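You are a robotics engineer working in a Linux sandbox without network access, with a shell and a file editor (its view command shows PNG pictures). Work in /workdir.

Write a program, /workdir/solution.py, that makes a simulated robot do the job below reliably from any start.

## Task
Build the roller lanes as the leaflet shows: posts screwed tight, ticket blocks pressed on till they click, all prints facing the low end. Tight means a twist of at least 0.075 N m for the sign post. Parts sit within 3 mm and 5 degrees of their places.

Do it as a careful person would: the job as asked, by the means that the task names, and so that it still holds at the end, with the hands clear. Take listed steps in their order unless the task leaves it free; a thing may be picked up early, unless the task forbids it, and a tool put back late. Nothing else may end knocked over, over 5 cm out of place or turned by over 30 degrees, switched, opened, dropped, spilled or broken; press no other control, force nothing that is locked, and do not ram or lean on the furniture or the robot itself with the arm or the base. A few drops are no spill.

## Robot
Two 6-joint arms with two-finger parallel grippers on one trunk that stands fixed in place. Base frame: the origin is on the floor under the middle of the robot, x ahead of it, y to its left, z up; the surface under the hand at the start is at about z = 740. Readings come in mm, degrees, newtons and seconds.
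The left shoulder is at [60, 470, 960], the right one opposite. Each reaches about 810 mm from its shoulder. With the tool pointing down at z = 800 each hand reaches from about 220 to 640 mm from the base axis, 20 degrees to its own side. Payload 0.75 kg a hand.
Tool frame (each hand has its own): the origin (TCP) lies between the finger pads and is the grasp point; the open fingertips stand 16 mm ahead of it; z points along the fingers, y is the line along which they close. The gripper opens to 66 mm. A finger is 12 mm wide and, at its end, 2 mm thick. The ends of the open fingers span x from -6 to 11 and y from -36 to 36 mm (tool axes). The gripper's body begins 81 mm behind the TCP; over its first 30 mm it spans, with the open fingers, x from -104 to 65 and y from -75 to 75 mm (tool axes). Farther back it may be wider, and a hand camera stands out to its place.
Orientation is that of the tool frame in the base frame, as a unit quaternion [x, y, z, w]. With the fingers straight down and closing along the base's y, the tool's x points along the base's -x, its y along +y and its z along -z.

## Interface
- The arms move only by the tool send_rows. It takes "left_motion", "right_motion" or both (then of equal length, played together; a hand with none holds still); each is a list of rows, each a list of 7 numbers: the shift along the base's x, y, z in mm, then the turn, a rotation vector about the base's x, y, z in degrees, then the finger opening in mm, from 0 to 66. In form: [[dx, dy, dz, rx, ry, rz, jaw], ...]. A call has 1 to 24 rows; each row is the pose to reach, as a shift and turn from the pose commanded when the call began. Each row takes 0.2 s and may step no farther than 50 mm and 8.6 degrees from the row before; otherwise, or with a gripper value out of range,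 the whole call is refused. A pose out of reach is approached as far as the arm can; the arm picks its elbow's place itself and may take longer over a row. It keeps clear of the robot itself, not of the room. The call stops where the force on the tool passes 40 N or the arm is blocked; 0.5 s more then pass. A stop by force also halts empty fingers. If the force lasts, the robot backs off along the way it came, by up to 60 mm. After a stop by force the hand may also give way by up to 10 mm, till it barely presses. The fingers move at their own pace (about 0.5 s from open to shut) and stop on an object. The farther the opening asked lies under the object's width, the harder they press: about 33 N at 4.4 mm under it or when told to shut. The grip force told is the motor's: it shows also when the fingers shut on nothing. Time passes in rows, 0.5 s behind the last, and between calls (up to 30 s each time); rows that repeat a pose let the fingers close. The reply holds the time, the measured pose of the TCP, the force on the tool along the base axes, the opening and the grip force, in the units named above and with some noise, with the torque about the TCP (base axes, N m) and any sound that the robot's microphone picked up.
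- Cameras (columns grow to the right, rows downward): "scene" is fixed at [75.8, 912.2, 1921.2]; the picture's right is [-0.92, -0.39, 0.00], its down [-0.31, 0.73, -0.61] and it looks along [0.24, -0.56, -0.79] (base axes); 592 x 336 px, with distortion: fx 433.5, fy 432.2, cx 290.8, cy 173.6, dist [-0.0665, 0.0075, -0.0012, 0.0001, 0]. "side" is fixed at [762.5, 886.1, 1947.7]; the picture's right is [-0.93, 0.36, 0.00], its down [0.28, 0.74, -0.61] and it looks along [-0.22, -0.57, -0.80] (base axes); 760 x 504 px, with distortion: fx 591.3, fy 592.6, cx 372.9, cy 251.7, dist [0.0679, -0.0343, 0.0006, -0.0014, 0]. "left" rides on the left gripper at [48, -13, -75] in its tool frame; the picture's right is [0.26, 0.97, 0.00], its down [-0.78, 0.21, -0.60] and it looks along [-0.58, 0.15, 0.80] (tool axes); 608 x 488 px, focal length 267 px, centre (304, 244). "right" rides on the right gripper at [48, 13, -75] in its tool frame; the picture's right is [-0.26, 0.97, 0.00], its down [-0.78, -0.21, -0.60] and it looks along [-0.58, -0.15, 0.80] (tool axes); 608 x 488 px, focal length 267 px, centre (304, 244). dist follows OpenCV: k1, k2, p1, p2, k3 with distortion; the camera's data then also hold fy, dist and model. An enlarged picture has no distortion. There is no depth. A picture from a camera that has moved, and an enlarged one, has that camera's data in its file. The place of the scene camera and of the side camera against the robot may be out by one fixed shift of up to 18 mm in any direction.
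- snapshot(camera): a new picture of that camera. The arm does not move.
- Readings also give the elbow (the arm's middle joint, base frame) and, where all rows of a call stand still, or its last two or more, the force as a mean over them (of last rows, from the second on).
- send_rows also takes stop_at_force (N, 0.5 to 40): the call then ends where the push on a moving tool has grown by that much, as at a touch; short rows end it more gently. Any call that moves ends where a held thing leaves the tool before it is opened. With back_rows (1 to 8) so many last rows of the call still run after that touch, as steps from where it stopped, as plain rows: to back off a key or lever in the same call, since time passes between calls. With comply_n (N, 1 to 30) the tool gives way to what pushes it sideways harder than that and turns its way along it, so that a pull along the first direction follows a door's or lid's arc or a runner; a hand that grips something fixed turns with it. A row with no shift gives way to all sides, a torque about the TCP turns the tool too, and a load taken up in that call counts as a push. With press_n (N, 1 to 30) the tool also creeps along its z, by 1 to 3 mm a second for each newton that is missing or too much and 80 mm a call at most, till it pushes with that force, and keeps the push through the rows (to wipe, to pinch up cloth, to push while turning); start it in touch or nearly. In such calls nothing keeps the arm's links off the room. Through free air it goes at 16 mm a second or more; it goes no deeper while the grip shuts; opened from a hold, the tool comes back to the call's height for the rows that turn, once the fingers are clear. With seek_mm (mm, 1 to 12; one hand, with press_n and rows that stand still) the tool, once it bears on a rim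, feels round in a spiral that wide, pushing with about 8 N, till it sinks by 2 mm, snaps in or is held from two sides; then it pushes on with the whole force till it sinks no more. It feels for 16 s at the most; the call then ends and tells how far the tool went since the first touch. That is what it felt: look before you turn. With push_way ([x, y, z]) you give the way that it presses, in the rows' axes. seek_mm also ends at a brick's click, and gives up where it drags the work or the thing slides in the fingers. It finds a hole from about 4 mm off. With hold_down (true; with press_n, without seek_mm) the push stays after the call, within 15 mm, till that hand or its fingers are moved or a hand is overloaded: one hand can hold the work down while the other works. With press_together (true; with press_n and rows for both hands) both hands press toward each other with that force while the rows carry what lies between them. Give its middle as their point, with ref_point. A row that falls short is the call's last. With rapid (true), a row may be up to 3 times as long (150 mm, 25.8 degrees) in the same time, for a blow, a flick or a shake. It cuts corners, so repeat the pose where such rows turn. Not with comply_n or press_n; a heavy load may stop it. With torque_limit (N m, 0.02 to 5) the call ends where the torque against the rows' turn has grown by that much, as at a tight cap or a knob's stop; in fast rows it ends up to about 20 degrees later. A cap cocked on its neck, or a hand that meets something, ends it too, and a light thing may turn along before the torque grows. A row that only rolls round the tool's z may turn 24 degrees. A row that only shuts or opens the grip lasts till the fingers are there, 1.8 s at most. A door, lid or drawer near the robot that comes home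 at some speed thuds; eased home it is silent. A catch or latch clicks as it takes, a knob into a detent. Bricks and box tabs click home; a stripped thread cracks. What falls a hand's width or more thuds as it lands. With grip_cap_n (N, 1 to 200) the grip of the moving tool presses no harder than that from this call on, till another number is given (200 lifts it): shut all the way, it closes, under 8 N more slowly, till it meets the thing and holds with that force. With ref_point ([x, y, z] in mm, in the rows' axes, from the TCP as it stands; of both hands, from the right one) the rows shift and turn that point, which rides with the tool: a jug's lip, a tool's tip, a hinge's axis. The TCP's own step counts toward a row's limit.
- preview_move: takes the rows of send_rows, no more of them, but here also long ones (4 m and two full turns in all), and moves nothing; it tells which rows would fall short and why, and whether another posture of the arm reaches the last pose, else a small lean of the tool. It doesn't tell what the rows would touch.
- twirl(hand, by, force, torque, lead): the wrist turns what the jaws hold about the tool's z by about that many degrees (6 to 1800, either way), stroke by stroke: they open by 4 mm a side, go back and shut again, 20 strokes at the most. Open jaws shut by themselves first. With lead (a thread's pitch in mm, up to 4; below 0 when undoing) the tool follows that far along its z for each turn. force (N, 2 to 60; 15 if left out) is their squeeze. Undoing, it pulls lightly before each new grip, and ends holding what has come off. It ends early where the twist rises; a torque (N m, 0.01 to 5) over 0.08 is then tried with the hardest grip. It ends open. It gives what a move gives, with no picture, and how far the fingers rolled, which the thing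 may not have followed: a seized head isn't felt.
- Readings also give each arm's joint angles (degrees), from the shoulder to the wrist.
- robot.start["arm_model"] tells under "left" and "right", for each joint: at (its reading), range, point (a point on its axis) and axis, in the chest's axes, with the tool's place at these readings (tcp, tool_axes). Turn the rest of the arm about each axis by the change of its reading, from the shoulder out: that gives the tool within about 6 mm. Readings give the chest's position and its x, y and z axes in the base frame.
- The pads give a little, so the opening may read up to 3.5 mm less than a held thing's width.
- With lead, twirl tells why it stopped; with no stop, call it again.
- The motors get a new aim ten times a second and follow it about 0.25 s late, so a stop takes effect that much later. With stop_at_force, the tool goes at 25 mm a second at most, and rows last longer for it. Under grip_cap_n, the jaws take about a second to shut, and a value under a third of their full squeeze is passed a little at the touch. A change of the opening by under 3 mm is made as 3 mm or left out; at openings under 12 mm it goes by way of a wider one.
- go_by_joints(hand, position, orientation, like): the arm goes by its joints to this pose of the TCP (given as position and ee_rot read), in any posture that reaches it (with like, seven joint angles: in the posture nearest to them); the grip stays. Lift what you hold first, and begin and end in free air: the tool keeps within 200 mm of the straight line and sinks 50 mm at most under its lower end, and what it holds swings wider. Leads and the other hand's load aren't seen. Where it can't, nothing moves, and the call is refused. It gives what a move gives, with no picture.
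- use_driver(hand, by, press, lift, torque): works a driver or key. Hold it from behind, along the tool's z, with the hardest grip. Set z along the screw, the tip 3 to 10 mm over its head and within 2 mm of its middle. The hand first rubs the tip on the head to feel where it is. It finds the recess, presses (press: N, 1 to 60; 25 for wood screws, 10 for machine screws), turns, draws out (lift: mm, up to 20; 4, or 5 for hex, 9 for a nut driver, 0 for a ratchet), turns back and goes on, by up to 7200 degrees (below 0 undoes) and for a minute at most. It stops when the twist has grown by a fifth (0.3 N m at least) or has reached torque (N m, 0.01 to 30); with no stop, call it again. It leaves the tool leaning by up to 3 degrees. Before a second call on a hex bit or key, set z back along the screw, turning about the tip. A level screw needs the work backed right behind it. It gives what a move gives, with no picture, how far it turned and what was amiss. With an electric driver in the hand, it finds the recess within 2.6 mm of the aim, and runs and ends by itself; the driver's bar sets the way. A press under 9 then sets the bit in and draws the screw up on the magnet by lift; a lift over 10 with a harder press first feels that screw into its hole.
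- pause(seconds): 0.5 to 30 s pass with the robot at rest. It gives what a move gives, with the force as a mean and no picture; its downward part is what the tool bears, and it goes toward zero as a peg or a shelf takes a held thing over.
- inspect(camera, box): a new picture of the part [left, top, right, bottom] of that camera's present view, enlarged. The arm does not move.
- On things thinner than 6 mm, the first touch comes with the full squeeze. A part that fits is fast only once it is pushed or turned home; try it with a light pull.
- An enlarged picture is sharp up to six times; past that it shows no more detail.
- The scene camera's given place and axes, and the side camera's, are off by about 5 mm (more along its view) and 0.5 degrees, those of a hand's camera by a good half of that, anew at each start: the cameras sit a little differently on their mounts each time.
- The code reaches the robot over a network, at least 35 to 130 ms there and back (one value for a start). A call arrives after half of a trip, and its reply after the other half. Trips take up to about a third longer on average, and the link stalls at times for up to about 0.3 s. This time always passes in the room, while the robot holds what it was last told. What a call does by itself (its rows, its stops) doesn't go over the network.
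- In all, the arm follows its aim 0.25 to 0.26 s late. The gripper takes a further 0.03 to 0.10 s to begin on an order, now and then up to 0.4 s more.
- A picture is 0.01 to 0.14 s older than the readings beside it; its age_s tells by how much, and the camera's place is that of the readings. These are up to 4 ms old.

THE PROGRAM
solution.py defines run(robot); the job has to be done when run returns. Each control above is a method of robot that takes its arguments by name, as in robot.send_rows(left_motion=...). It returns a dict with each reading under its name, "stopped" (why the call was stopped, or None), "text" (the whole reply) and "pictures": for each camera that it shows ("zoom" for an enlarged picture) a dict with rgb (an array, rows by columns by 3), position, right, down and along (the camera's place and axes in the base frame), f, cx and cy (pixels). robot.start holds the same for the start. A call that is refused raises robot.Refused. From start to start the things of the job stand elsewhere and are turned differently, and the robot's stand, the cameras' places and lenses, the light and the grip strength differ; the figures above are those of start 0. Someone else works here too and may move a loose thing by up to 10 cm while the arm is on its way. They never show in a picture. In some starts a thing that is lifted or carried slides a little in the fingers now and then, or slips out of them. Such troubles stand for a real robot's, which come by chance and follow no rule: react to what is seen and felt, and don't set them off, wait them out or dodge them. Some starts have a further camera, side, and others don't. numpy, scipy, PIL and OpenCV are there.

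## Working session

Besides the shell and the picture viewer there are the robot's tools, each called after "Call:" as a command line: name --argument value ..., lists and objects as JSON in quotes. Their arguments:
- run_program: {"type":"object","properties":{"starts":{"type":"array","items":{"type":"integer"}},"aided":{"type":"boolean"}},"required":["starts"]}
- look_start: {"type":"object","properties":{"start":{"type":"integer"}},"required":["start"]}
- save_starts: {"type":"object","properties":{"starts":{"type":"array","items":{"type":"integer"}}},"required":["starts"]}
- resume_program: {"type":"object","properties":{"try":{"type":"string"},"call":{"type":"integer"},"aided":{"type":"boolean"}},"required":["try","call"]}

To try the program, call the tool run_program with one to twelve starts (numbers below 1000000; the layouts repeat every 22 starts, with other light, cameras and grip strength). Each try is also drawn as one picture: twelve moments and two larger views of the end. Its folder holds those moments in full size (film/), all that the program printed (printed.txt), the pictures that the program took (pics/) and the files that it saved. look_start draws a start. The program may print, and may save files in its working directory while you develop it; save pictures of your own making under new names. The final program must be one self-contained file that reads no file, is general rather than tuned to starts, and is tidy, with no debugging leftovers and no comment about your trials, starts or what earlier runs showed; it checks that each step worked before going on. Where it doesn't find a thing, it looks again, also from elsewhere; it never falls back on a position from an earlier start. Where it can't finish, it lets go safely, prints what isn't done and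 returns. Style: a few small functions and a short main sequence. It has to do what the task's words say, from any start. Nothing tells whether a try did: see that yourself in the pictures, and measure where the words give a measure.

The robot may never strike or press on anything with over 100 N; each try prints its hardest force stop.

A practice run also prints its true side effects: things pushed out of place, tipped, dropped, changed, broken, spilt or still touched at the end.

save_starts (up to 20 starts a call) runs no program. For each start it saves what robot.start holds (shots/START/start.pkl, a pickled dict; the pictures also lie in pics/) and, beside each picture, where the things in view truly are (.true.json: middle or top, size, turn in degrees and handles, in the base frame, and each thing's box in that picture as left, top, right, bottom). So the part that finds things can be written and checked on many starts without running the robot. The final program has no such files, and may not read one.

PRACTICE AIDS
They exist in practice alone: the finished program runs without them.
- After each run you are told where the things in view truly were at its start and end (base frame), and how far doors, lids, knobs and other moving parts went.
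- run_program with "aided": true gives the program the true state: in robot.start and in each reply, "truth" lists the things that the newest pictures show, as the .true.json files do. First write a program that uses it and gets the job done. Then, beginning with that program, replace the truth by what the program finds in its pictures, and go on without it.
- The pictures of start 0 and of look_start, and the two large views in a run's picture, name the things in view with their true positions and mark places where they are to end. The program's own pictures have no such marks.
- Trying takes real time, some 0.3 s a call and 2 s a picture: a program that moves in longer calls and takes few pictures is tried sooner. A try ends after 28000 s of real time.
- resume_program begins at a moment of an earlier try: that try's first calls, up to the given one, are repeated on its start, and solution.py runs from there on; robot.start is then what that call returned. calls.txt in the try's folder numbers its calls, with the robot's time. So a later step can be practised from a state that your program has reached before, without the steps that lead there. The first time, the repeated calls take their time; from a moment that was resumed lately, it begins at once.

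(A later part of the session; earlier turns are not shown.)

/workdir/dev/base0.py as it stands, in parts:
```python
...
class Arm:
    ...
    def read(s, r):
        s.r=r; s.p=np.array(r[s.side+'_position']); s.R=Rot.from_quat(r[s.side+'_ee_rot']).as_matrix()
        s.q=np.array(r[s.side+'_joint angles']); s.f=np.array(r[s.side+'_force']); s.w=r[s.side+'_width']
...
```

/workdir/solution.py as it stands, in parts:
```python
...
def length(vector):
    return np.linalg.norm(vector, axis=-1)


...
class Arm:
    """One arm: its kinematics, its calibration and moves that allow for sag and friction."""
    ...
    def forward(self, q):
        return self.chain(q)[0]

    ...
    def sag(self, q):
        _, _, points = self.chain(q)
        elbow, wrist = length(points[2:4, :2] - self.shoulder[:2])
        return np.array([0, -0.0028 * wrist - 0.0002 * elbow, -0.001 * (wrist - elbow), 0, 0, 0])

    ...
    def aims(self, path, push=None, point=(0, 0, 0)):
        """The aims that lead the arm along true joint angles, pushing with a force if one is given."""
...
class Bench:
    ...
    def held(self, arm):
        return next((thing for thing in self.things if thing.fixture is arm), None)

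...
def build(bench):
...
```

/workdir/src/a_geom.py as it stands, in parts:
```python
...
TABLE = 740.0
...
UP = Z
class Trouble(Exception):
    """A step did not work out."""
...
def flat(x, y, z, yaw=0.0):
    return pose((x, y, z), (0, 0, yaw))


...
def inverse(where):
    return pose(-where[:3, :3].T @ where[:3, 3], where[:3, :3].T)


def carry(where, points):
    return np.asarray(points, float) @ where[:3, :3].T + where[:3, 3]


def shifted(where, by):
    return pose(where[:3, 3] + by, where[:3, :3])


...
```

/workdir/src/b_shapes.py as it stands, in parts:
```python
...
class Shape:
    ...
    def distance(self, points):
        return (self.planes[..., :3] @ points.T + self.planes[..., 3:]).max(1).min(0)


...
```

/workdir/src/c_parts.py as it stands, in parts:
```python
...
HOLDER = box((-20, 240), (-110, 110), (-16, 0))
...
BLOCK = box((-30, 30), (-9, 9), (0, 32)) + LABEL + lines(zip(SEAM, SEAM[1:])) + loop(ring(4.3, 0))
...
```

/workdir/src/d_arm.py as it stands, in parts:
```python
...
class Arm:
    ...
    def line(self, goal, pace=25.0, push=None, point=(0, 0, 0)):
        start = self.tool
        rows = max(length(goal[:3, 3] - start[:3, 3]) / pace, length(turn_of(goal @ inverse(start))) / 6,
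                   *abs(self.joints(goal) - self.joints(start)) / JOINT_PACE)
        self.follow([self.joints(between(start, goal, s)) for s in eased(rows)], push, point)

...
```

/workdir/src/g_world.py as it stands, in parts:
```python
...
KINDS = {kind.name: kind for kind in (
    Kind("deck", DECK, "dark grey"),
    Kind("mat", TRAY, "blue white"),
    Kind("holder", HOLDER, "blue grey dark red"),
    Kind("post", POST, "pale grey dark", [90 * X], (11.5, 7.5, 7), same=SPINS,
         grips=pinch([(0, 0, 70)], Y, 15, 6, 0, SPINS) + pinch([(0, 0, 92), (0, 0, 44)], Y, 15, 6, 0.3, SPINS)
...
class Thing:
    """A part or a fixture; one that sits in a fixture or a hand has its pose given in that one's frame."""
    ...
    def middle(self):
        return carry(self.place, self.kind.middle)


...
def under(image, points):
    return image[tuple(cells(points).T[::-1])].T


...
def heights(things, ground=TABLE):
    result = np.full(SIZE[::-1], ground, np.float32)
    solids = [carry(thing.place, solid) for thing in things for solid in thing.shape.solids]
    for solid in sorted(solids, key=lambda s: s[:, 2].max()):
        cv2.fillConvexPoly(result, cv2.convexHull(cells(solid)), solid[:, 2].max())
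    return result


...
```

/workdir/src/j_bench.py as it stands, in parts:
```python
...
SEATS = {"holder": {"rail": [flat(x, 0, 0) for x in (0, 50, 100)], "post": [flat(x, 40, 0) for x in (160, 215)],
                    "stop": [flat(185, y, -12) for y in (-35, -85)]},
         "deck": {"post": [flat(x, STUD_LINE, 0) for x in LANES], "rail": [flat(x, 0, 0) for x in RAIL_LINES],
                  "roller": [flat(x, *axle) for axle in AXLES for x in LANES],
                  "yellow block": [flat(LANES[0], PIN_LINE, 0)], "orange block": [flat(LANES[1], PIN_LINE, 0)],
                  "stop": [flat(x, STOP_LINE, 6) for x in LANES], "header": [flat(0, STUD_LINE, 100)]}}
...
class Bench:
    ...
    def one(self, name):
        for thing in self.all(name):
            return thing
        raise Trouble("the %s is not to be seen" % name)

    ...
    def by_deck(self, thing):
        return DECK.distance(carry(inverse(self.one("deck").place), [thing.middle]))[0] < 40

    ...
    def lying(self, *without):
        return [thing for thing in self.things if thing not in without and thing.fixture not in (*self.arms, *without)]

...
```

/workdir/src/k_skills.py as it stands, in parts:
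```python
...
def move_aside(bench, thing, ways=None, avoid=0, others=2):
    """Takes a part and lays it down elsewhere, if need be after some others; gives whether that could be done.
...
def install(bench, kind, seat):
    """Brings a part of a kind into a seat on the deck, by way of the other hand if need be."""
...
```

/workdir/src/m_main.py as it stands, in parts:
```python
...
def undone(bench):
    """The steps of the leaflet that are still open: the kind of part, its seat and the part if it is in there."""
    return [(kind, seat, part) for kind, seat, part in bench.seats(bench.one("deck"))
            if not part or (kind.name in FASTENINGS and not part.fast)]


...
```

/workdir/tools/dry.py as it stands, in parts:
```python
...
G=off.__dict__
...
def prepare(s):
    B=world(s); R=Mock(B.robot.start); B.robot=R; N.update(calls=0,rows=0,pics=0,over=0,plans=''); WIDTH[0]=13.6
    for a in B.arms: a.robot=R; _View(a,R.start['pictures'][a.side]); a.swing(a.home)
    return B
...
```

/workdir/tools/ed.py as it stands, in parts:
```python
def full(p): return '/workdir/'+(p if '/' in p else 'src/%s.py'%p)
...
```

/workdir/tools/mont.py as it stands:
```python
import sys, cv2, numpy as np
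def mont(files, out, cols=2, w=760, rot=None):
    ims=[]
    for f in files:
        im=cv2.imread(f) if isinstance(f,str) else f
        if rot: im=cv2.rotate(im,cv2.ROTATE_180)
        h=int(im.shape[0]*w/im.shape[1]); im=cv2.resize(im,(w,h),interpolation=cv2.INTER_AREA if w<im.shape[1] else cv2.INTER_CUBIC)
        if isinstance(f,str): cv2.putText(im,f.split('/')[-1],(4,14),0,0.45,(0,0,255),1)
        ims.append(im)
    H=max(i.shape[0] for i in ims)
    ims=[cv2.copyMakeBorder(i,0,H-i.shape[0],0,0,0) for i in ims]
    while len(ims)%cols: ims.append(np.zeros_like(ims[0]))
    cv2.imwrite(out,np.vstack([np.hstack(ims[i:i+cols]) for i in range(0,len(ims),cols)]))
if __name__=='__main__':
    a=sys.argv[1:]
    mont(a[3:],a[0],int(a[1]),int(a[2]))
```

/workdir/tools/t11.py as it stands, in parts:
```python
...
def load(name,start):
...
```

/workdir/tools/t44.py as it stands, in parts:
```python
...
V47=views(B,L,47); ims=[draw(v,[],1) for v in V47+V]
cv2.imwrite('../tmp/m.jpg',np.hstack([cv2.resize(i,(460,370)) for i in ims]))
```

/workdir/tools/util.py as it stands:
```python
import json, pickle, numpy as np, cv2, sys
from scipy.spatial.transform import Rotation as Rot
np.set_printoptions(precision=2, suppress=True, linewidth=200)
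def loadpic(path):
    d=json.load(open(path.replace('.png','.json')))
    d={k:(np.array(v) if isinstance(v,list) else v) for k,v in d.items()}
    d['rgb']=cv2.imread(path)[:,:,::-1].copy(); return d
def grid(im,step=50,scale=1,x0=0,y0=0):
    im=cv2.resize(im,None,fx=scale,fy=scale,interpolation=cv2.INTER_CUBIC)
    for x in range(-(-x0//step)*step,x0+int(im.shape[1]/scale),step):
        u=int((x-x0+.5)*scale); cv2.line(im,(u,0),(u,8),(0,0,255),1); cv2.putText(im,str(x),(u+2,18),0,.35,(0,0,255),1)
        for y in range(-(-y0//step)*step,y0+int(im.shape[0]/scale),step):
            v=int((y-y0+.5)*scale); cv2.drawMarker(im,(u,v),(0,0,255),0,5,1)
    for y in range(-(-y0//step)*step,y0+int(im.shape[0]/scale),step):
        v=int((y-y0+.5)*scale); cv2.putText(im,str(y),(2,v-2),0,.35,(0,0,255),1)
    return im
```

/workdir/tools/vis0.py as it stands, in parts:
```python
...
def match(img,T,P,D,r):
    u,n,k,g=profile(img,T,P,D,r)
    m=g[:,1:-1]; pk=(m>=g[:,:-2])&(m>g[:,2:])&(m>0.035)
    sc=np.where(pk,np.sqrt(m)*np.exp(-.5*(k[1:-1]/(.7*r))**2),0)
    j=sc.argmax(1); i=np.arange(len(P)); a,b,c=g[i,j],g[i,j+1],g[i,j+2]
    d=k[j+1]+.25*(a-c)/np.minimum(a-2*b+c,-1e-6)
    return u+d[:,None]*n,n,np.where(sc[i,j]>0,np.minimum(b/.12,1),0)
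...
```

```bash
cd /workdir; grep -h -A7 "^plan roller" runs/03[0-9]_start*/out.txt runs/04[0-4]_start*/out.txt | grep -v "\[s[0-9]" | python3 -c "
import sys,re
t=sys.stdin.read().split('plan roller')
for b in t[1:]:
    l=b.split('\n'); m=re.match(r' \[(.*?)\] (\S+) (\w+) \[(.*?)\]',l[0])
    if not m: continue
    p=[float(x) for x in m[1].split()]; n=[int(float(x)) for x in m[4].split()]
    d=((p[0]-60)**2+(abs(p[1])*(1 if (p[1]>0)==(m[3]=='left') else -1)-470)**2)**.5
    if any(n) or d>655:
        w=[re.search(r'w (\S+)',x)[1] for x in l if 'shut' in x]; h=[x[12:] for x in l if 'held' in x]; g=[x[9:] for x in l if 'at grip' in x]
        print(round(d),m[2],n,w,g,h)
" | sort | tail -32
```

```text
674 3.6 [0, -8] ['20.5'] [' [-1.49 -0.39 -1.09]', ' again [-1.57 -0.15 -1.08]'] ['r 0.83 82 [ 0.7  -0.68  1.14  0.28 -0.28 -0.17] [0.13 0.18 0.26 0.76 0.55 0.2 ]']
674 3.7 [-15, -8] ['20.5'] [' [ 0.51 -0.18 -1.22]'] ['r 0.82 91 [-0.7   0.36  1.38  0.25 -0.4   1.12]']
674 4.0 [0, 20] ['20.5'] [' [ 0.29 -1.22 -1.28]'] ['r 0.85 83 [-1.79 -0.77  1.05  0.22  0.45  0.27]']
674 4.4 [-15, 8] ['20.5'] [' [ 0.08 -0.2  -1.75]'] ['r 0.87 92 [ 0.46  0.62  1.13  0.22 -0.41  1.32]']
675 3.5 [0, 20] ['0.0'] [' [-2.31  1.16 -4.33]', ' again [-2.42  1.4  -4.28]'] []
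675 3.5 [0, 20] ['20.6'] [' [-0.64  1.18 -1.64]'] ['r 0.93 96 [ 0.63 -0.97  1.    0.38 -0.03 -0.08] [0.07 0.19 0.26 0.76 0.32 0.14]']
675 3.6 [-15, -8] ['20.3'] [' [-0.63  1.11 -1.31]', ' again [-1.1   1.03 -1.19]'] ['r 0.78 76 [-0.29  0.08  0.75 -0.53  0.15  1.53] [0.28 0.17 0.23 0.73 0.86 0.32]']
691 4.0 [15, 8] ['20.4'] [' [-0.9  -0.77 -1.21]', ' again [-0.92 -1.75 -1.1 ]'] ['r 0.78 97 [ 2.15  0.   -1.31 -0.22  0.5  -0.11] [0.06 0.16 0.18 0.6  0.17 0.49]']
691 4.0 [15, 8] ['20.5'] [' [-0.5   0.45 -1.12]'] ['r 0.68 84 [ 1.17  0.19 -0.42 -0.13  0.5  -0.07]']
692 4.0 [15, 8] ['20.6'] [' [-0.3  -0.79 -1.03]'] ['r 0.81 105 [-0.58  0.01  0.78 -0.42  0.37 -0.47] [0.08 0.19 0.25 0.6  0.22 0.52]']
694 4.5 [0, 8] ['20.5'] [' [-0.33  0.27 -0.45]'] ['r 0.88 77 [ 0.37  0.29 -0.44  0.05 -0.47 -0.48]']
695 4.5 [0, 8] ['20.4'] [' [-0.1   0.28 -1.6 ]', ' again [-0.1   0.28 -1.6 ]'] ['r 0.92 88 [-0.57  0.34  1.11 -0.01  2.   -0.2 ] [0.5  0.2  0.44 0.72 0.93 0.32]']
695 5.4 [0, 8] ['20.3'] [' [-0.44  0.71 -1.41]'] ['r 0.90 88 [-0.59  0.59  0.14 -0.19  0.13 -0.09]']
696 4.5 [0, 8] ['20.3'] [' [ 0.45  0.69 -1.09]'] ['r 0.87 76 [ 1.34  0.4   0.05  0.04  0.05 -0.51] [0.72 0.22 0.72 0.73 1.25 0.35]']
702 3.4 [0, 8] ['20.6'] [' [ 1.17 -0.45 -1.11]', ' again [-0.57 -0.47 -0.42]'] ['r 0.85 81 [-0.79  0.44  0.64 -0.11  2.17 -0.5 ] [0.1  0.18 0.22 0.76 0.46 0.2 ]']
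702 4.1 [0, 8] ['20.7'] [' [ 0.1   0.78 -0.62]'] ['r 1.00 75 [-1.32  0.07  2.9  -0.03  2.62 -0.05] [0.45 0.21 0.39 0.77 0.73 0.22]']
702 4.3 [0, 20] ['20.5'] [' [-0.72  0.2  -0.66]'] ['r 0.86 82 [ 0.03  0.66  0.36 -0.12  1.47 -0.74] [0.1  0.18 0.25 0.76 0.49 0.2 ]']
705 4.2 [0, -8] ['20.4'] [' [-1.24 -0.57 -3.66]', ' again [-1.71 -1.06 -3.49]'] ['r 0.79 96 [1.72 0.31 1.17 0.18 0.26 0.63] [0.08 0.18 0.25 0.66 0.2  0.39]']
705 4.3 [0, 8] ['20.3'] [' [ 0.87 -0.18 -0.64]'] ['r 0.76 91 [ 2.1   0.16 -1.23 -0.15 -0.26 -0.12] [0.07 0.2  0.28 0.65 0.24 0.41]']
706 5.1 [0, -20] ['20.4'] [' [-0.3   0.72 -1.09]'] ['r 0.94 87 [-1.06 -0.03  1.57  0.    0.15 -0.05] [0.08 0.18 0.25 0.76 0.47 0.19]']
706 5.4 [0, -20] ['20.4'] [' [-2.   -0.61 -1.6 ]', ' again [-2.31 -0.64 -1.35]'] ['r 0.78 77 [-1.23 -0.03  0.7  -0.05 -0.47  0.34] [0.12 0.18 0.3  0.76 0.63 0.2 ]']
707 3.7 [0, -8] ['20.4'] [' [-1.96  0.88 -2.19]', ' again [-2.26  0.72 -1.89]'] ['r 0.84 81 [ 1.07  0.34  1.37 -0.11  0.24  0.03] [0.13 0.18 0.24 0.76 0.54 0.2 ]']
707 5.4 [0, -20] ['20.4'] [' [-0.8  -1.08 -1.43]'] ['r 0.86 87 [-0.89 -0.05  1.07 -0.06  0.26  0.46]']
707 5.5 [0, -20] ['0.0'] [' [-1.17  0.26 -3.12]'] []
707 5.5 [0, -20] ['20.4'] [' [ 0.42 -0.88  0.08]'] ['r 0.80 76 [ 0.85  0.12  0.64 -0.06  0.24  0.09]']
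707 5.5 [0, -20] ['20.4'] [' [-2.04 -0.06 -2.18]', ' again [-1.86  0.29 -2.16]'] ['r 0.82 80 [-3.41  0.07  0.75 -0.02 -0.46 -0.05]']
707 5.5 [0, -20] ['20.6'] [' [-0.06  0.46 -0.69]'] ['r 0.83 79 [-0.51  0.18  0.43 -0.12  0.36  0.25] [0.12 0.18 0.24 0.76 0.53 0.21]']
709 4.2 [0, 0] ['20.3'] [' [-1.27  0.08  0.55]'] ['r 0.80 74 [ 0.11 -0.15  0.41  0.1   0.09  0.09]']
709 5.2 [0, 0] ['20.4'] [' [ 0.33 -0.55  0.18]'] ['r 0.76 67 [ 0.33 -0.05 -0.55  0.17  0.27  0.17]']
709 5.9 [0, -20] ['20.5'] [' [ 0.    1.03 -0.52]'] ['r 0.95 81 [-1.17 -0.56  0.58  0.25  0.29 -0.69] [0.19 0.2  0.45 0.76 0.32 0.15]']
710 4.3 [0, 0] ['20.5'] [' [-0.45 -0.8  -0.12]'] []
710 5.1 [0, 0] ['20.5'] [' [-0.04 -0.28  0.63]'] ['r 0.74 62 [ 0.06  0.07 -0.06  0.42  0.08  0.49] [0.23 0.19 0.46 0.61 0.24 0.54]']
```

```bash
cd /workdir; for r in 03{0..9} 040 041 042 043 044; do for d in runs/${r}_start*; do n=$(grep -c "TROUBLE.*left the tool\|Trouble.*left the tool" $d/out.txt); echo -n "${d#*start}:$n "; done; echo " <- $r"; done; cat dev/common.py | sed -n 55,101p; grep -B1 -A14 "at grip \[-1.17  0.26 -3.12" runs/0*/out.txt | cut -c1-170
```

```text
0:0 1:0  <- 030
0:0 11:0 12:0 15:0 17:0 18:0 19:0 2:0 3:0 5:0 7:0 9:1  <- 031
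12:0 18:0 19:0 2:1 3:0 33:0 5:1 9:0  <- 032
22:0 23:0 28:1 30:0 32:0 35:0 36:1 38:0  <- 033
*:  <- 034
*:  <- 035
44:1 45:0 46:0 49:2 50:0 52:1 54:1 56:0  <- 036
57:0 58:0 60:0 62:0 63:0 71:1 78:1 84:0  <- 037
62:0  <- 038
115:1 66:0 67:0 68:0 69:0 70:0 73:1 93:0  <- 039
69:0 71:0 72:0 73:0 74:1 75:0 76:0 93:0  <- 040
72:0 74:0 77:0 79:1 80:0 81:0 82:1 93:1  <- 041
100:0 106:0 83:0 85:0 88:0 89:0 90:1 92:0  <- 042
106:0 90:0 94:0 95:1 96:2 97:0 98:1 99:0  <- 043
101:1 102:0 103:2 104:1 105:0 107:0 128:0 137:1  <- 044
    B.robot=None
    for A in B.arms: A.robot=None; A.reply=None
    things=B.things; index=lambda f:None if f is None else f.side if isinstance(f,Arm) else things.index(f)
    d=dict(calls=CALLS[0],arms=[dict(A.__dict__) for A in B.arms],bench={k:v for k,v in B.__dict__.items() if k not in('arms','things')},things=[(t.kind.name,index(t.fixture),{k:v for k,v in t.__dict__.items() if k not in('kind','shape','fixture')}) for t in things])
    pickle.dump(d,open('/workdir/tmp/ck/%s_%.2f.pkl'%(START,robot.last['clock']),'wb')); pickle.dump(d,open('ck%04d.pkl'%CALLS[0],'wb'))
    B.robot=robot
    for A,(r,) in zip(B.arms,keep): A.robot=robot; A.reply=r
def save(B,name):
    things=B.things; index=lambda f:None if f is None else f.side if isinstance(f,Arm) else things.index(f)
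    pickle.dump(dict(calls=CALLS[0],arms=[{k:v for k,v in A.__dict__.items() if k not in('robot','reply')} for A in B.arms],bench={k:v for k,v in B.__dict__.items() if k not in('arms','things','robot')},things=[(t.kind.name,index(t.fixture),{k:v for k,v in t.__dict__.items() if k not in('kind','shape','fixture')}) for t in things]),open(name,'wb'))
_find_stray=find_stray
def find_stray(B,*a):
    save(B,'stray%03d.pkl'%(SHOWN[0]+1)); return _find_stray(B,*a)
def restore(B,d):
    for A,own in zip(B.arms,d['arms']): A.__dict__.update({k:v for k,v in own.items() if k not in('robot','reply')})
    B.__dict__.update({k:v for k,v in d['bench'].items() if k!='robot'}); B.things=[Thing(KINDS[n],None) for n,_,_ in d['things']]
    for t,(_,f,own) in zip(B.things,d['things']): t.__dict__.update(own); t.fixture=None if f is None else B.arms[f=='right'] if isinstance(f,str) else B.things[f]
    CALLS[0]=d['calls']
def setup(robot):
    B=Bench(robot); name='/workdir/tmp/ck/%s_%.2f.pkl'%(START,robot.start['clock'])
    if robot.start['clock']>0: restore(B,pickle.load(open(name,'rb'))); return B
    look_over(B); return B
def main(robot):
    B=Bench(robot); fresh=robot.start['clock']>0
    if fresh: restore(B,pickle.load(open('/workdir/tmp/ck/%s_%.2f.pkl'%(START,robot.start['clock']),'rb')))
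    total=0; BENCH[0]=B
    while B.troubles<4 and total<LIMIT[0]:
        try:
            if not fresh: look_over(B)
            fresh=False; build(B); say('DONE troubles',total); print('DONE',total); return
        except (Trouble,robot.Refused) as t:
            say('TROUBLE',t,[(f.name,f.lineno) for f in traceback.extract_tb(t.__traceback__)][1:]); B.troubles+=1; total+=1; fresh=False
            for A in B.arms: show([snap(A)],[])
            census(B); save(B,'tr%04d.pkl'%CALLS[0])
    give_up(B); say('GAVE UP'); print('GAVE UP')
_take=Arm.take
def take(self,reply):
    _take(self,reply)
    if hasattr(self,'aim'): LOG.append(dict(kind='take',side=self.side,aim=self.aim.copy(),read=self.read.copy(),r=slim(reply),call=CALLS[0]))
Arm.take=take
def run(robot):
    try: main(Spy(robot))
    except Exception: say(traceback.format_exc()); print(traceback.format_exc()[-300:])
    finally: pickle.dump(LOG,open('log.pkl','wb'))
def peek(A,name):
    if 'truth' in A.robot.start:
        T=A.robot.snapshot(camera='scene')['truth']; say('      TRUE',[(t['centre'],t['yaw'],t['tilt']) for t in T if t['name']==name])
runs/032_start12/out.txt-    [s012]
runs/032_start12/out.txt:  at grip [-1.17  0.26 -3.12]
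runs/032_start12/out.txt-  shut F [-13.    4.9   3.9] M [-0.11, -0.16, 0.01] w 0.0 24.9  
runs/032_start12/out.txt-TROUBLE the fingers missed the roller [('build', 1842), ('make_room', 1791), ('move_aside', 1505), ('pick', 1371), ('close_on', 1357)]
runs/032_start12/out.txt-    [s013]
runs/032_start12/out.txt-    [s014]
runs/032_start12/out.txt-  CENSUS 16 [('roller', [501.0, 470.0, 756.0], 'deck', [-392.0, 71.0, -5.0], -103.0, 9, 9), ('roller', [546.0, 402.0, 757.0], 'deck', [-319.0, 10
runs/032_start12/out.txt-  locate deck [1.08]
runs/032_start12/out.txt-  locate mat [1.13]
runs/032_start12/out.txt-  locate holder [1.02]
runs/032_start12/out.txt-  locate yellow block [1.19]
runs/032_start12/out.txt-  locate orange block [1.25]
runs/032_start12/out.txt-  locate header [1.07]
runs/032_start12/out.txt-  locate roller [1.06 1.02 1.02 1.02 1.04 1.01 1.01 0.8  0.86 0.87]
runs/032_start12/out.txt-  CENSUS 16 [('roller', [501.0, 470.0, 756.0], 'deck', [-391.0, 70.0, -5.0], -103.0, 9, 9), ('roller', [648.0, 512.0, 751.0], 'deck', [-416.0, 22
runs/032_start12/out.txt-== call 279 clock 443.6 real 416 stockgrep: runs/034_start*/out.txt: No such file or directory
grep: runs/035_start*/out.txt: No such file or directory
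```

```bash
cd /workdir; cp solution.py bak/solution_049.py; cp -r src bak/src_r49; cat tools/lay.py | head -30; sed -n 1,25p tools/off.py; cat > tools/mc.py <<'E'
"""sample landing places along the carry paths of the dry run"""
from dry import *
import dry
R=np.random.default_rng(5)
def dump(B):
    th=B.things; ix=lambda f:None if f is None else f.side if isinstance(f,Arm) else th.index(f)
    return [(t.kind.name,ix(t.fixture),t.local.copy(),t.fast) for t in th]
for s in map(int,sys.argv[1:]):
    B=prepare(s); rec=[]; _rows=Arm.rows
    def rows(a,aims):
        h=B.held(a)
        if h:
            d=dump(B); last=a.tool
            for q in aims[:22]:
                t=a.forward(q-a.sag(q))
                if length((t-last)[:3,3])>3: rec.append((d,B.things.index(h),t@h.local,(t-last)[:3,3]))
                last=t
        return _rows(a,aims)
    Arm.rows=rows
    try: build(B)
    except Trouble as e: print(s,e)
    Arm.rows=_rows
    pickle.dump([rec[i] for i in R.choice(len(rec),60,replace=False)],open(f'/workdir/tmp/mc_{s}.pkl','wb')); print(s,len(rec),flush=True)
E
cd tools; export OMP_NUM_THREADS=1 OPENBLAS_NUM_THREADS=1; (timeout 570 python3 mc.py 0 2 4 6 8 10 12 14 16 18 > ../tmp/a.txt 2>&1 & timeout 570 python3 mc.py 1 3 5 7 9 11 13 15 17 19 > ../tmp/b.txt 2>&1; wait); cat ../tmp/a.txt ../tmp/b.txt | grep -v spot | tr '\n' ';'
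```

```text
from off import *
def truths(start):
    out=[]
    for f in glob.glob(f'/workdir/shots/{start}/pics/*.true.json'):
        for t in json.load(open(f))['things']:
            if not any(o['name']==t['name'] and o['centre']==t['centre'] for o in out): out.append(t)
    return out
if __name__=='__main__':
    names={}
    for s in range(20):
        T=truths(s); d=[t for t in T if t['name']=='lane deck'][0]
        for t in T: names[t['name']]=names.get(t['name'],0)+1
        row=[]
        for t in T:
            if t['name']=='roller' or 'block' in t['name']:
                c=np.array(t['centre'][:2]); r=[length(c-[60,y]) for y in (470,-470)]; i=int(np.argmin(r)); b=np.degrees(np.arctan2(c[1]-(470,-470)[i],c[0]-60))
                if min(r)>585: row.append('%s%s(%d,%d)r%d off%d'%(t['name'][0],'LR'[i],*c,min(r),abs((t['yaw']-b+90)%180-90)))
        front=[(t['name'][0],*map(int,t['centre'][:2])) for t in T if (t['name']=='roller' or 'block' in t['name']) and t['centre'][0]<d['centre'][0]-100 and abs(t['centre'][1]-d['centre'][1])<170]
        print(s,sum(t['name']=='roller' for t in T),sum('block' in t['name'] for t in T),' '.join(row),'| front',front)
    print(names)
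    print([(s,t['tilt'],t['foot_top_z']) for s in range(20) for t in truths(s) if 'block' in t['name']])
"""offline helpers: load src, fake arms"""
import sys,pickle,glob,json,time
sys.path.insert(0,'/workdir/tools')
for f in sorted(glob.glob('/workdir/src/*.py')): exec(compile(open(f).read(),f,'exec'),globals())
from util import loadpic, grid
from mont import mont
say=show=state=checkpoint=peek=lambda *a:None
np.set_printoptions(precision=2, suppress=True, linewidth=200)
class FakeRobot:
    def __init__(s,start): s.start=pickle.load(open(f'/workdir/shots/{start}/start.pkl','rb'))
def arms_for(start):
    r=FakeRobot(start); return {s:Arm(r,s) for s in ('left','right')}
def view_of(A,e):
    if e['pic']['rgb'].ndim<3: e['pic']['rgb']=cv2.imdecode(e['pic']['rgb'],1)
    a=A[e['side']]; a.read=e['read']; a.width=e['width']; return View(a,e['pic'])
def draw(view,things,scale=2,im=None,col=(0,0,255),hiders=(),gamma=1.0):
    if im is None: im=cv2.resize((255*(view.rgb[:,:,::-1]/255.)**gamma).astype(np.uint8),None,fx=scale,fy=scale,interpolation=cv2.INTER_CUBIC)
    for shape,where in things:
        P,D=view.samples(shape,where,hiders,4/scale*1.5)
        for u in view.pixels(carry(inverse(view.camera)@where,P)): cv2.circle(im,(int((u[0]+.5)*scale*16-8),int((u[1]+.5)*scale*16-8)),10,col,-1,cv2.LINE_AA,4)
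    return im
def ray(view,uv):
    c=view.camera; return c[:3,3],unit(c[:3,:3]@np.r_[(np.array(uv,float)-view.centre)/view.focal,1])
def meet(rays):
    M=[np.eye(3)-np.outer(d,d) for o,d in rays]; p=np.linalg.solve(sum(M),sum(m@o for m,(o,d) in zip(M,rays)))
0 1719;2 1256;4 1413;6 1358;8 1232;10 1403;12 1541;14 1263;16 1518;18 1356;1 1366;3 1337;5 the yellow block lay badly;5 1065;7 1334;9 1546;11 1485;13 1274;15 1337;17 1459;19 1558;
```

```bash
cd /workdir; cat > tools/mc2.py <<'E'
from dry import *
def scene(s,i):
    R=np.random.default_rng(100*s+i); d,h,place,v=pickle.load(open(f'/workdir/tmp/mc_{s}.pkl','rb'))[i]
    B=prepare(s); B.things=[Thing(KINDS[n],l) for n,f,l,fast in d]
    for t,(n,f,l,fast) in zip(B.things,d): t.fixture=None if f is None or isinstance(f,str) else B.things[f]; t.fast=fast; t.examined=True
    t=B.things[h]; k=t.kind; tops=heights(B.lying(t)); mid=carry(place,k.middle)+v
    for n in range(3000):
        p=mid[:2]+R.normal(0,20+n/50,2); w=flat(*p,TABLE,R.uniform(0,360))@k.rests[R.choice([1,4,1,4,0,3]) if k.shape is BLOCK else R.integers(len(k.rests))]
        c=carry(w,k.shape.cloud); lift=under(tops,c)-c[:,2]
        if lift.max()<.1: zone='table'; break
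        sup=c[lift>lift.max()-7,:2]
        if lift.max()<75 and len(sup)>2 and cv2.pointPolygonTest(cv2.convexHull(np.float32(sup)),tuple(map(float,p)),False)>0: w=shifted(w,lift.max()*UP); zone='on'; break
    t.local=w; near=B.by_deck(t); t.stray=bool(near or zone=='on')
    zone+=' deck' if near else ' holder' if HOLDER.distance(carry(inverse(B.one('holder').place),[t.middle]))[0]<60 else ''
    if zone=='on' and abs(carry(inverse(B.one('deck').place),t.middle))[:2].max()<140: zone='on deck'
    if not under(B.table,t.middle): zone='floor'
    return B,t,zone
class Done(Exception): pass
if __name__=='__main__':
  _pick=G['pick']; _shove=G['shove']
  def pick(B,thing,grip):
    if thing is T: raise Done('pick')
    _pick(B,thing,grip)
  G['pick']=pick
  def shove(B,t):
    if _shove(B,t): raise Done('shove')
  G['shove']=shove
  for a in sys.argv[2:]:
   s=int(a.split(':')[0])
   for i in ([int(a.split(':')[1])] if ':' in a else range(int(sys.argv[1]))):
    B,T,zone=scene(s,i); t0=time.time()
    if zone=='floor': print(s,i,T.kind.name,'|',zone,'| floor |',T.middle.round()); continue
    try:
        kind,seat,_=[x for x in undone(B) if not x[2]][0]
        if kind is T.kind:
            B.things=[t for t in B.things if t.kind is not kind or t is T or t.fixture is not None or T.stray]; T.stray=T.stray or kind.name in SEATS['holder']
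            install(B,kind,seat); r='other'
        else: r='aside %s'%move_aside(B,T)
    except (Done,Trouble) as e: r=str(e)
    except Exception as e: r='EXC %r'%e
    print(s,i,T.kind.name,'|',zone,'|',r,'|',T.middle.round(),carry(inverse(B.one('deck').place),T.middle).round(),'%.0fs'%(time.time()-t0),flush=True)
E
cd tools; export OMP_NUM_THREADS=1 OPENBLAS_NUM_THREADS=1; (python3 mc2.py 25 0 2 4 6 8 10 12 14 16 18 > ../tmp/a.txt 2>&1 & python3 mc2.py 25 1 3 5 7 9 11 13 15 17 19 > ../tmp/b.txt 2>&1; wait); cat ../tmp/a.txt ../tmp/b.txt | cut -d'|' -f2,3 | sed 's/the .* \(is out\|lay\)/\1/' | sort | uniq -c
```

```text
Still running in the background as job /tmp/bash_jobs.1000/67e814cb144e (pid 4657).
```

```bash
cd /workdir; cat /tmp/bash_jobs.1000/67e814cb144e/stdout; cat tmp/a.txt tmp/b.txt > tmp/mc_base.txt; grep -v "| pick" tmp/mc_base.txt | sed 's/\. */ /g; s/  */ /g' | sort -t'|' -k2,3
```

```text
      1  floor | floor 
     10  on deck | is out of reach 
    258  on deck | pick 
     30  on deck | shove 
      7  on holder | other 
     44  on holder | pick 
      2  on holder | shove 
     43  on | pick 
      8  table deck | pick 
      3  table deck | shove 
      1  table holder | other 
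      3  table holder | pick 
      8  table | aside None 
      1  table | other 
     80  table | pick 
      1  table | shove 
12 3 post | floor | floor | [287 -16 748 ]
0 2 post | on deck | shove | [469 108 768 ] [11 46 8 ] 26s
1 2 rail | on deck | shove | [ 356 -122 769 ] [30 67 8 ] 3s
1 5 post | on deck | shove | [324 -96 768 ] [57 99 8 ] 34s
10 20 post | on deck | shove | [577 107 768 ] [-29 131 8 ] 13s
10 4 stop | on deck | shove | [364 128 797 ] [-51 -83 36 ] 4s
12 19 post | on deck | shove | [572 120 768 ] [-35 109 8 ] 17s
13 6 post | on deck | shove | [530 -29 768 ] [-45 105 8 ] 10s
14 0 post | on deck | shove | [556 -44 768 ] [29 92 8 ] 7s
14 10 post | on deck | shove | [539 -62 768 ] [49 78 8 ] 8s
14 11 stop | on deck | shove | [385 51 800 ] [-46 -89 38 ] 4s
14 23 stop | on deck | shove | [373 -39 797 ] [ 45 -90 36 ] 4s
14 5 post | on deck | shove | [562 -16 768 ] [ 0 95 8 ] 7s
15 5 post | on deck | shove | [487 -89 768 ] [-3 48 8 ] 12s
16 0 post | on deck | shove | [535 -6 768 ] [33 97 8 ] 8s
16 15 post | on deck | shove | [550 -31 768 ] [ 59 111 8 ] 7s
19 5 stop | on deck | shove | [ 432 -172 800 ] [ 41 -64 38 ] 4s
19 8 post | on deck | shove | [ 577 -127 768 ] [ 5 84 8 ] 7s
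2 20 rail | on deck | shove | [511 -96 769 ] [46 96 8 ] 2s
2 21 post | on deck | shove | [509 -62 768 ] [12 93 8 ] 13s
3 5 header | on deck | shove | [577 -28 773 ] [ -7 134 12 ] 2s
4 11 post | on deck | shove | [512 136 768 ] [-56 108 8 ] 28s
4 15 roller | on deck | shove | [501 26 772 ] [55 94 11 ] 25s
4 2 rail | on deck | shove | [314 39 769 ] [ 36 -92 8 ] 4s
4 4 post | on deck | shove | [482 25 768 ] [54 75 8 ] 24s
5 2 rail | on deck | shove | [288 8 769 ] [ -5 132 8 ] 3s
6 4 post | on deck | shove | [552 46 768 ] [-56 96 8 ] 19s
7 24 post | on deck | shove | [518 -26 768 ] [-27 99 8 ] 11s
8 0 post | on deck | shove | [510 -22 768 ] [-30 92 8 ] 11s
9 13 post | on deck | shove | [482 105 768 ] [-45 79 8 ] 28s
9 3 rail | on deck | shove | [338 9 769 ] [ 45 -69 8 ] 2s
0 1 roller | on deck | the roller is out of reach | [423 106 772 ] [-35 46 11 ] 19s
1 17 roller | on deck | the roller is out of reach | [ 334 -202 772 ] [-49 91 11 ] 24s
16 1 roller | on deck | the roller is out of reach | [537 -19 772 ] [46 98 11 ] 10s
18 4 roller | on deck | the roller is out of reach | [309 37 772 ] [ 34 104 11 ] 18s
18 9 roller | on deck | the roller is out of reach | [362 -20 772 ] [-25 53 11 ] 21s
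5 3 roller | on deck | the roller is out of reach | [331 59 772 ] [46 90 11 ] 23s
6 3 roller | on deck | the roller is out of reach | [545 63 772 ] [-74 91 11 ] 17s
7 3 roller | on deck | the roller is out of reach | [527 -14 772 ] [-39 108 11 ] 13s
11 18 yellow block | on deck | the yellow block is out of reach | [398 -1 770 ] [ -55 -105 9 ] 18s
4 21 yellow block | on deck | the yellow block is out of reach | [300 129 770 ] [ -54 -104 9 ] 12s
0 15 stop | on holder | other | [ 360 -310 760 ] [-114 -368 -1 ] 2s
1 7 post | on holder | other | [ 502 -559 764 ] [-410 -68 2 ] 9s
11 16 post | on holder | other | [ 479 -275 764 ] [ 28 -378 2 ] 8s
15 24 post | on holder | other | [ 456 -423 764 ] [331 17 2 ] 6s
5 20 rail | on holder | other | [ 611 -206 764 ] [-217 -192 3 ] 9s
6 22 rail | on holder | other | [ 511 -299 764 ] [284 27 3 ] 1s
6 9 post | on holder | other | [ 548 -400 764 ] [388 55 2 ] 7s
18 20 post | on holder | shove | [ 515 -370 764 ] [-382 -84 2 ] 16s
5 5 post | on holder | shove | [ 576 -372 764 ] [-383 -157 2 ] 30s
11 14 roller | table deck | shove | [593 128 751 ] [139 25 -10 ] 9s
11 9 post | table deck | shove | [309 28 748 ] [-145 -76 -14 ] 12s
6 6 post | table deck | shove | [616 70 748 ] [-74 162 -14 ] 12s
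6 12 post | table holder | other | [ 589 -178 748 ] [171 114 -14 ] 4s
12 13 header | table | aside None | [ 734 -303 752 ] [405 216 -9 ] 1s
14 1 header | table | aside None | [ 508 -543 746 ] [530 102 -15 ] 21s
14 24 header | table | aside None | [ 674 -126 746 ] [ 97 220 -15 ] 1s
17 10 header | table | aside None | [ 639 -496 746 ] [600 224 -15 ] 3s
3 21 header | table | aside None | [ 434 -559 752 ] [574 -46 -9 ] 24s
6 1 header | table | aside None | [ 738 -173 752 ] [178 263 -9 ] 0s
6 20 header | table | aside None | [ 602 -576 746 ] [568 94 -15 ] 4s
9 1 header | table | aside None | [ 437 -522 752 ] [580 7 -9 ] 27s
13 4 rail | table | other | [225 -28 748 ] [ -6 -197 -13 ] 12s
16 2 header | table | shove | [ 751 -343 746 ] [386 287 -15 ] 2s
```

```bash
cd /workdir; cat src/c_parts.py | head -90; cat > tools/mc3.py <<'E'
from mc2 import *
def top(B,T,size=300,span=190):
    im=np.full((size,size,3),230,np.uint8); c=T.middle[:2]; f=size/2/span
    px=lambda P:np.int32(np.c_[-(P[:,1]-c[1]),-(P[:,0]-c[0])]*f+size/2)
    so=[(carry(t.place,s),t is T) for t in B.lying() for s in t.shape.solids]
    for s,me in sorted(so,key=lambda x:x[0][:,2].max()):
        g=int(np.clip(200-(s[:,2].max()-740)*1.6,0,255)); cv2.fillConvexPoly(im,cv2.convexHull(px(s)),(0,0,255) if me else (g,g,g))
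    for a in B.arms: cv2.line(im,tuple(px(T.middle[None])[0]),tuple(px(a.shoulder[None])[0]),(255,0,0),1)
    cv2.putText(im,'%d %d'%tuple(length((a.shoulder-T.middle)[:2]) for a in B.arms),(4,size-6),0,.5,(255,0,0),1)
    return im
if __name__=='__main__':
    ims=[]
    for a in sys.argv[1:]:
        B,T,z=scene(*map(int,a.split(':'))); im=top(B,T); cv2.putText(im,a,(4,16),0,.5,(0,100,0),2); ims.append(im)
    ims+=[ims[0]*0]*(-len(ims)%5); cv2.imwrite('../tmp/m.jpg',np.vstack([np.hstack(ims[i:i+5]) for i in range(0,len(ims),5)]))
E
cd tools; python3 mc3.py 0:1 1:17 16:1 18:4 18:9 5:3 6:3 7:3 11:18 4:21 0:2 1:2 1:5 10:4 14:11 15:5 4:2 9:3 8:0 11:9
```

```text
# ---------------------------------------------------------------- the gripper and the parts

@lru_cache(maxsize=64)
def fingers(opening):
    tip = np.vstack([corners((-4, 10), (-1, 2.5), [17]), corners((-16, 21), (5, 22), [-40])])
    root = np.vstack([corners((-17.5, 16), (4, 15), [-18]), corners((-19.5, 22), (5.5, 27), [-38]),
                      corners((-17, 26), (6, 25), [-42]), corners((-17, 26), (7.5, 25), [-55]),
                      corners((-17, 22), (9.5, 27), [-72])])
    return Shape([(part + [0, opening / 2, 0]) * [1, side, 1] for part in (tip, root) for side in (-1, 1)])


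def rail_top():
    points = [(-105, 53), (-102.5, 55.5), (-99, 55.5), (-96.5, 53), (-96.5, 5), (-91.5, 5), (-91.5, 53),
              (-89, 55.5), (-83, 55.5)]
    for y, z in AXLES:
        points += [(y - 6, z + 13.5), (y - 3.5, z + 11), (y - 3.5, z - 3), (y + 3.5, z - 3), (y + 3.5, z + 11),
                   (y + 6, z + 13.5)]
    return points + [(102.5, 46.5), (105, 44)]


DECK_TOP, HOLDER_TOP, TRAY_TOP = TABLE + 21.0, TABLE + 16.0, TABLE + 6.0
LANES, RAIL_LINES, STUD_LINE, PIN_LINE, STOP_LINE = (-48, 48), (-96, 0, 96), 126, -127, -94
AXLES = [(-60 + 48 * k, 18 + 5 * k) for k in range(4)]

STUD, PIN = round_part((4, 0), (4, 10.5), (3, 11.5)), round_part((4, 0), (4, 10), (2.5, 14))
DECK = sum([rectangle((x - 5.5, x + 5.5), ys, 0) for x in RAIL_LINES for ys in ((37.5, 82.5), (-79.5, -50.5))]
           + [peg.at(flat(x, y, 0)) for peg, y in ((STUD, STUD_LINE), (PIN, PIN_LINE)) for x in LANES],
           box((-112, 112), (-140, 140), (-18, 0)))
HOLDER = box((-20, 240), (-110, 110), (-16, 0))
RIBS = Shape([corners((-92, 92), (-95, 95), (0, 8.9))])
TRAY = box((-100, 100), (-125, 125), (0, 6)) + RIBS
RAIL = comb(8, rail_top(), 0)
POST = round_part((7.5, 0), (7.5, 100)) + round_part((4, 100), (4, 115.5), (2.5, 119))
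STOP = box((-46, 46), (-2, 2), (0, 60)) + box((-39, 39), (-4.4, 4.4), (38.2, 45.8))
ROLLER = (round_part((9.5, -38.5), (11, -37), (11, 37), (9.5, 38.5))
          + round_part((3, 38.5), (3, 46)) + round_part((3, -46), (3, -38.5))).at(pose(by=(0, 90, 0)))
LABEL = (loop([(-27.4, -9, 1.8), (27.4, -9, 1.8), (27.4, -9, 30), (-27.4, -9, 30)])
         + lines([((-27.4, -9, 10.4), (-7.2, -9, 10.4)), ((-7.2, -9, 8.4), (27.4, -9, 8.4))]))
SEAM = corners((-30, 30), (-9, 9), [10])[[0, 1, 3, 2]]
BLOCK = box((-30, 30), (-9, 9), (0, 32)) + LABEL + lines(zip(SEAM, SEAM[1:])) + loop(ring(4.3, 0))
HEADER = sum([loop(ring(4.3, z) + [x, 0, 0]) for x in LANES for z in (0, 14)],
             box((-95, 95), (-14, -10), (0, 50)) + box((-95, 95), (-10, 10), (0, 14)))
```

View /workdir/tmp/m.jpg

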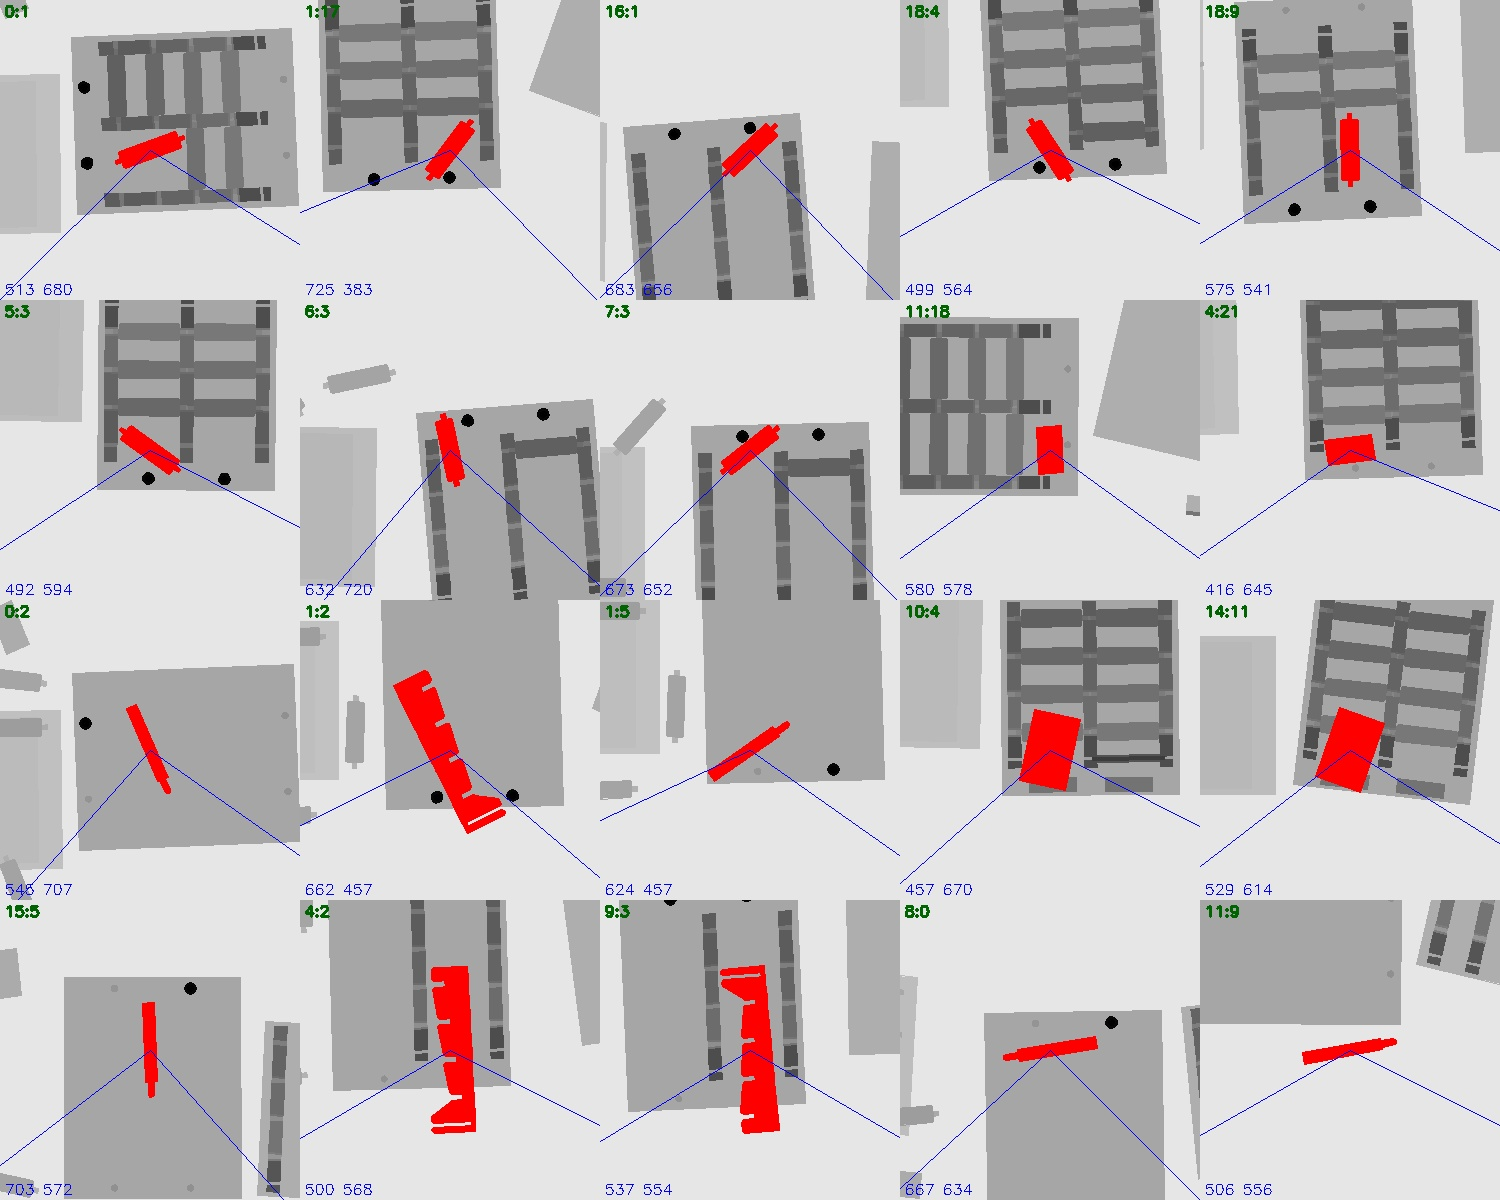

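```bash
cd /workdir; for k in post rail stop block header roller; do echo "-- $k"; grep "$k |" tmp/mc_base.txt | cut -d'|' -f2,3 | sed 's/the .* \(is out\|lay\)/\1/' | sort | uniq -c | tr -s ' ' | tr '\n' ';'; echo; done; grep -h "^plan post" runs/03[1-9]_start*/out.txt runs/04[0-4]_start*/out.txt | awk '$5+0<800 && $6+0<800' | cut -c1-120 | head; diff <(grep -A3 'Kind("post"' bak/src_r39/g_world.py) <(grep -A3 'Kind("post"' src/g_world.py)
```

```text
-- post
 1 floor | floor ; 19 on deck | pick ; 19 on deck | shove ; 4 on holder | other ; 13 on holder | pick ; 2 on holder | shove ; 2 table deck | shove ; 1 table holder | other ;
-- rail
 56 on deck | pick ; 5 on deck | shove ; 2 on holder | other ; 17 on holder | pick ; 1 on | pick ; 1 table | other ; 2 table | pick ;
-- stop
 36 on deck | pick ; 4 on deck | shove ; 1 on holder | other ; 13 on holder | pick ;
-- block
 2 on deck | is out of reach ; 29 on deck | pick ; 1 on holder | pick ; 4 on | pick ; 3 table deck | pick ; 1 table holder | pick ; 22 table | pick ;
-- header
 19 on deck | pick ; 1 on deck | shove ; 3 table deck | pick ; 2 table holder | pick ; 8 table | aside None ; 7 table | pick ; 1 table | shove ;
-- roller
 8 on deck | is out of reach ; 99 on deck | pick ; 1 on deck | shove ; 38 on | pick ; 2 table deck | pick ; 1 table deck | shove ; 49 table | pick ;
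plan post [623.07 705.22 748.17] 7.3 left [-15   0] [  0.     6.    41.5   69.28 -69.28  69.28]
plan post [ 649.32 -230.19  767.05] 7.5 right [0 0] [  -1.68   -0.97   37.8   -51.72  -13.86 -142.09]
2c2,3
<          grips=pinch([(0, 0, 70)], Y, 15, 6, 0, SPINS) + pinch([(0, 0, 92), (0, 0, 44)], Y, 15, 6, 0.3, SPINS)),
---
>          grips=pinch([(0, 0, 70)], Y, 15, 6, 0, SPINS) + pinch([(0, 0, 92), (0, 0, 44)], Y, 15, 6, 0.3, SPINS)
>          + pinch([(0, 0, 25)], Y, 15, 6, 1, SPINS)),
4d4
<          grips=pinch([(0, 12, 27), (0, -36, 22)], X, 16, 5) + pinch([(0, 60, 32), (0, -78, 42)], X, 16, 5, 0.8)
```

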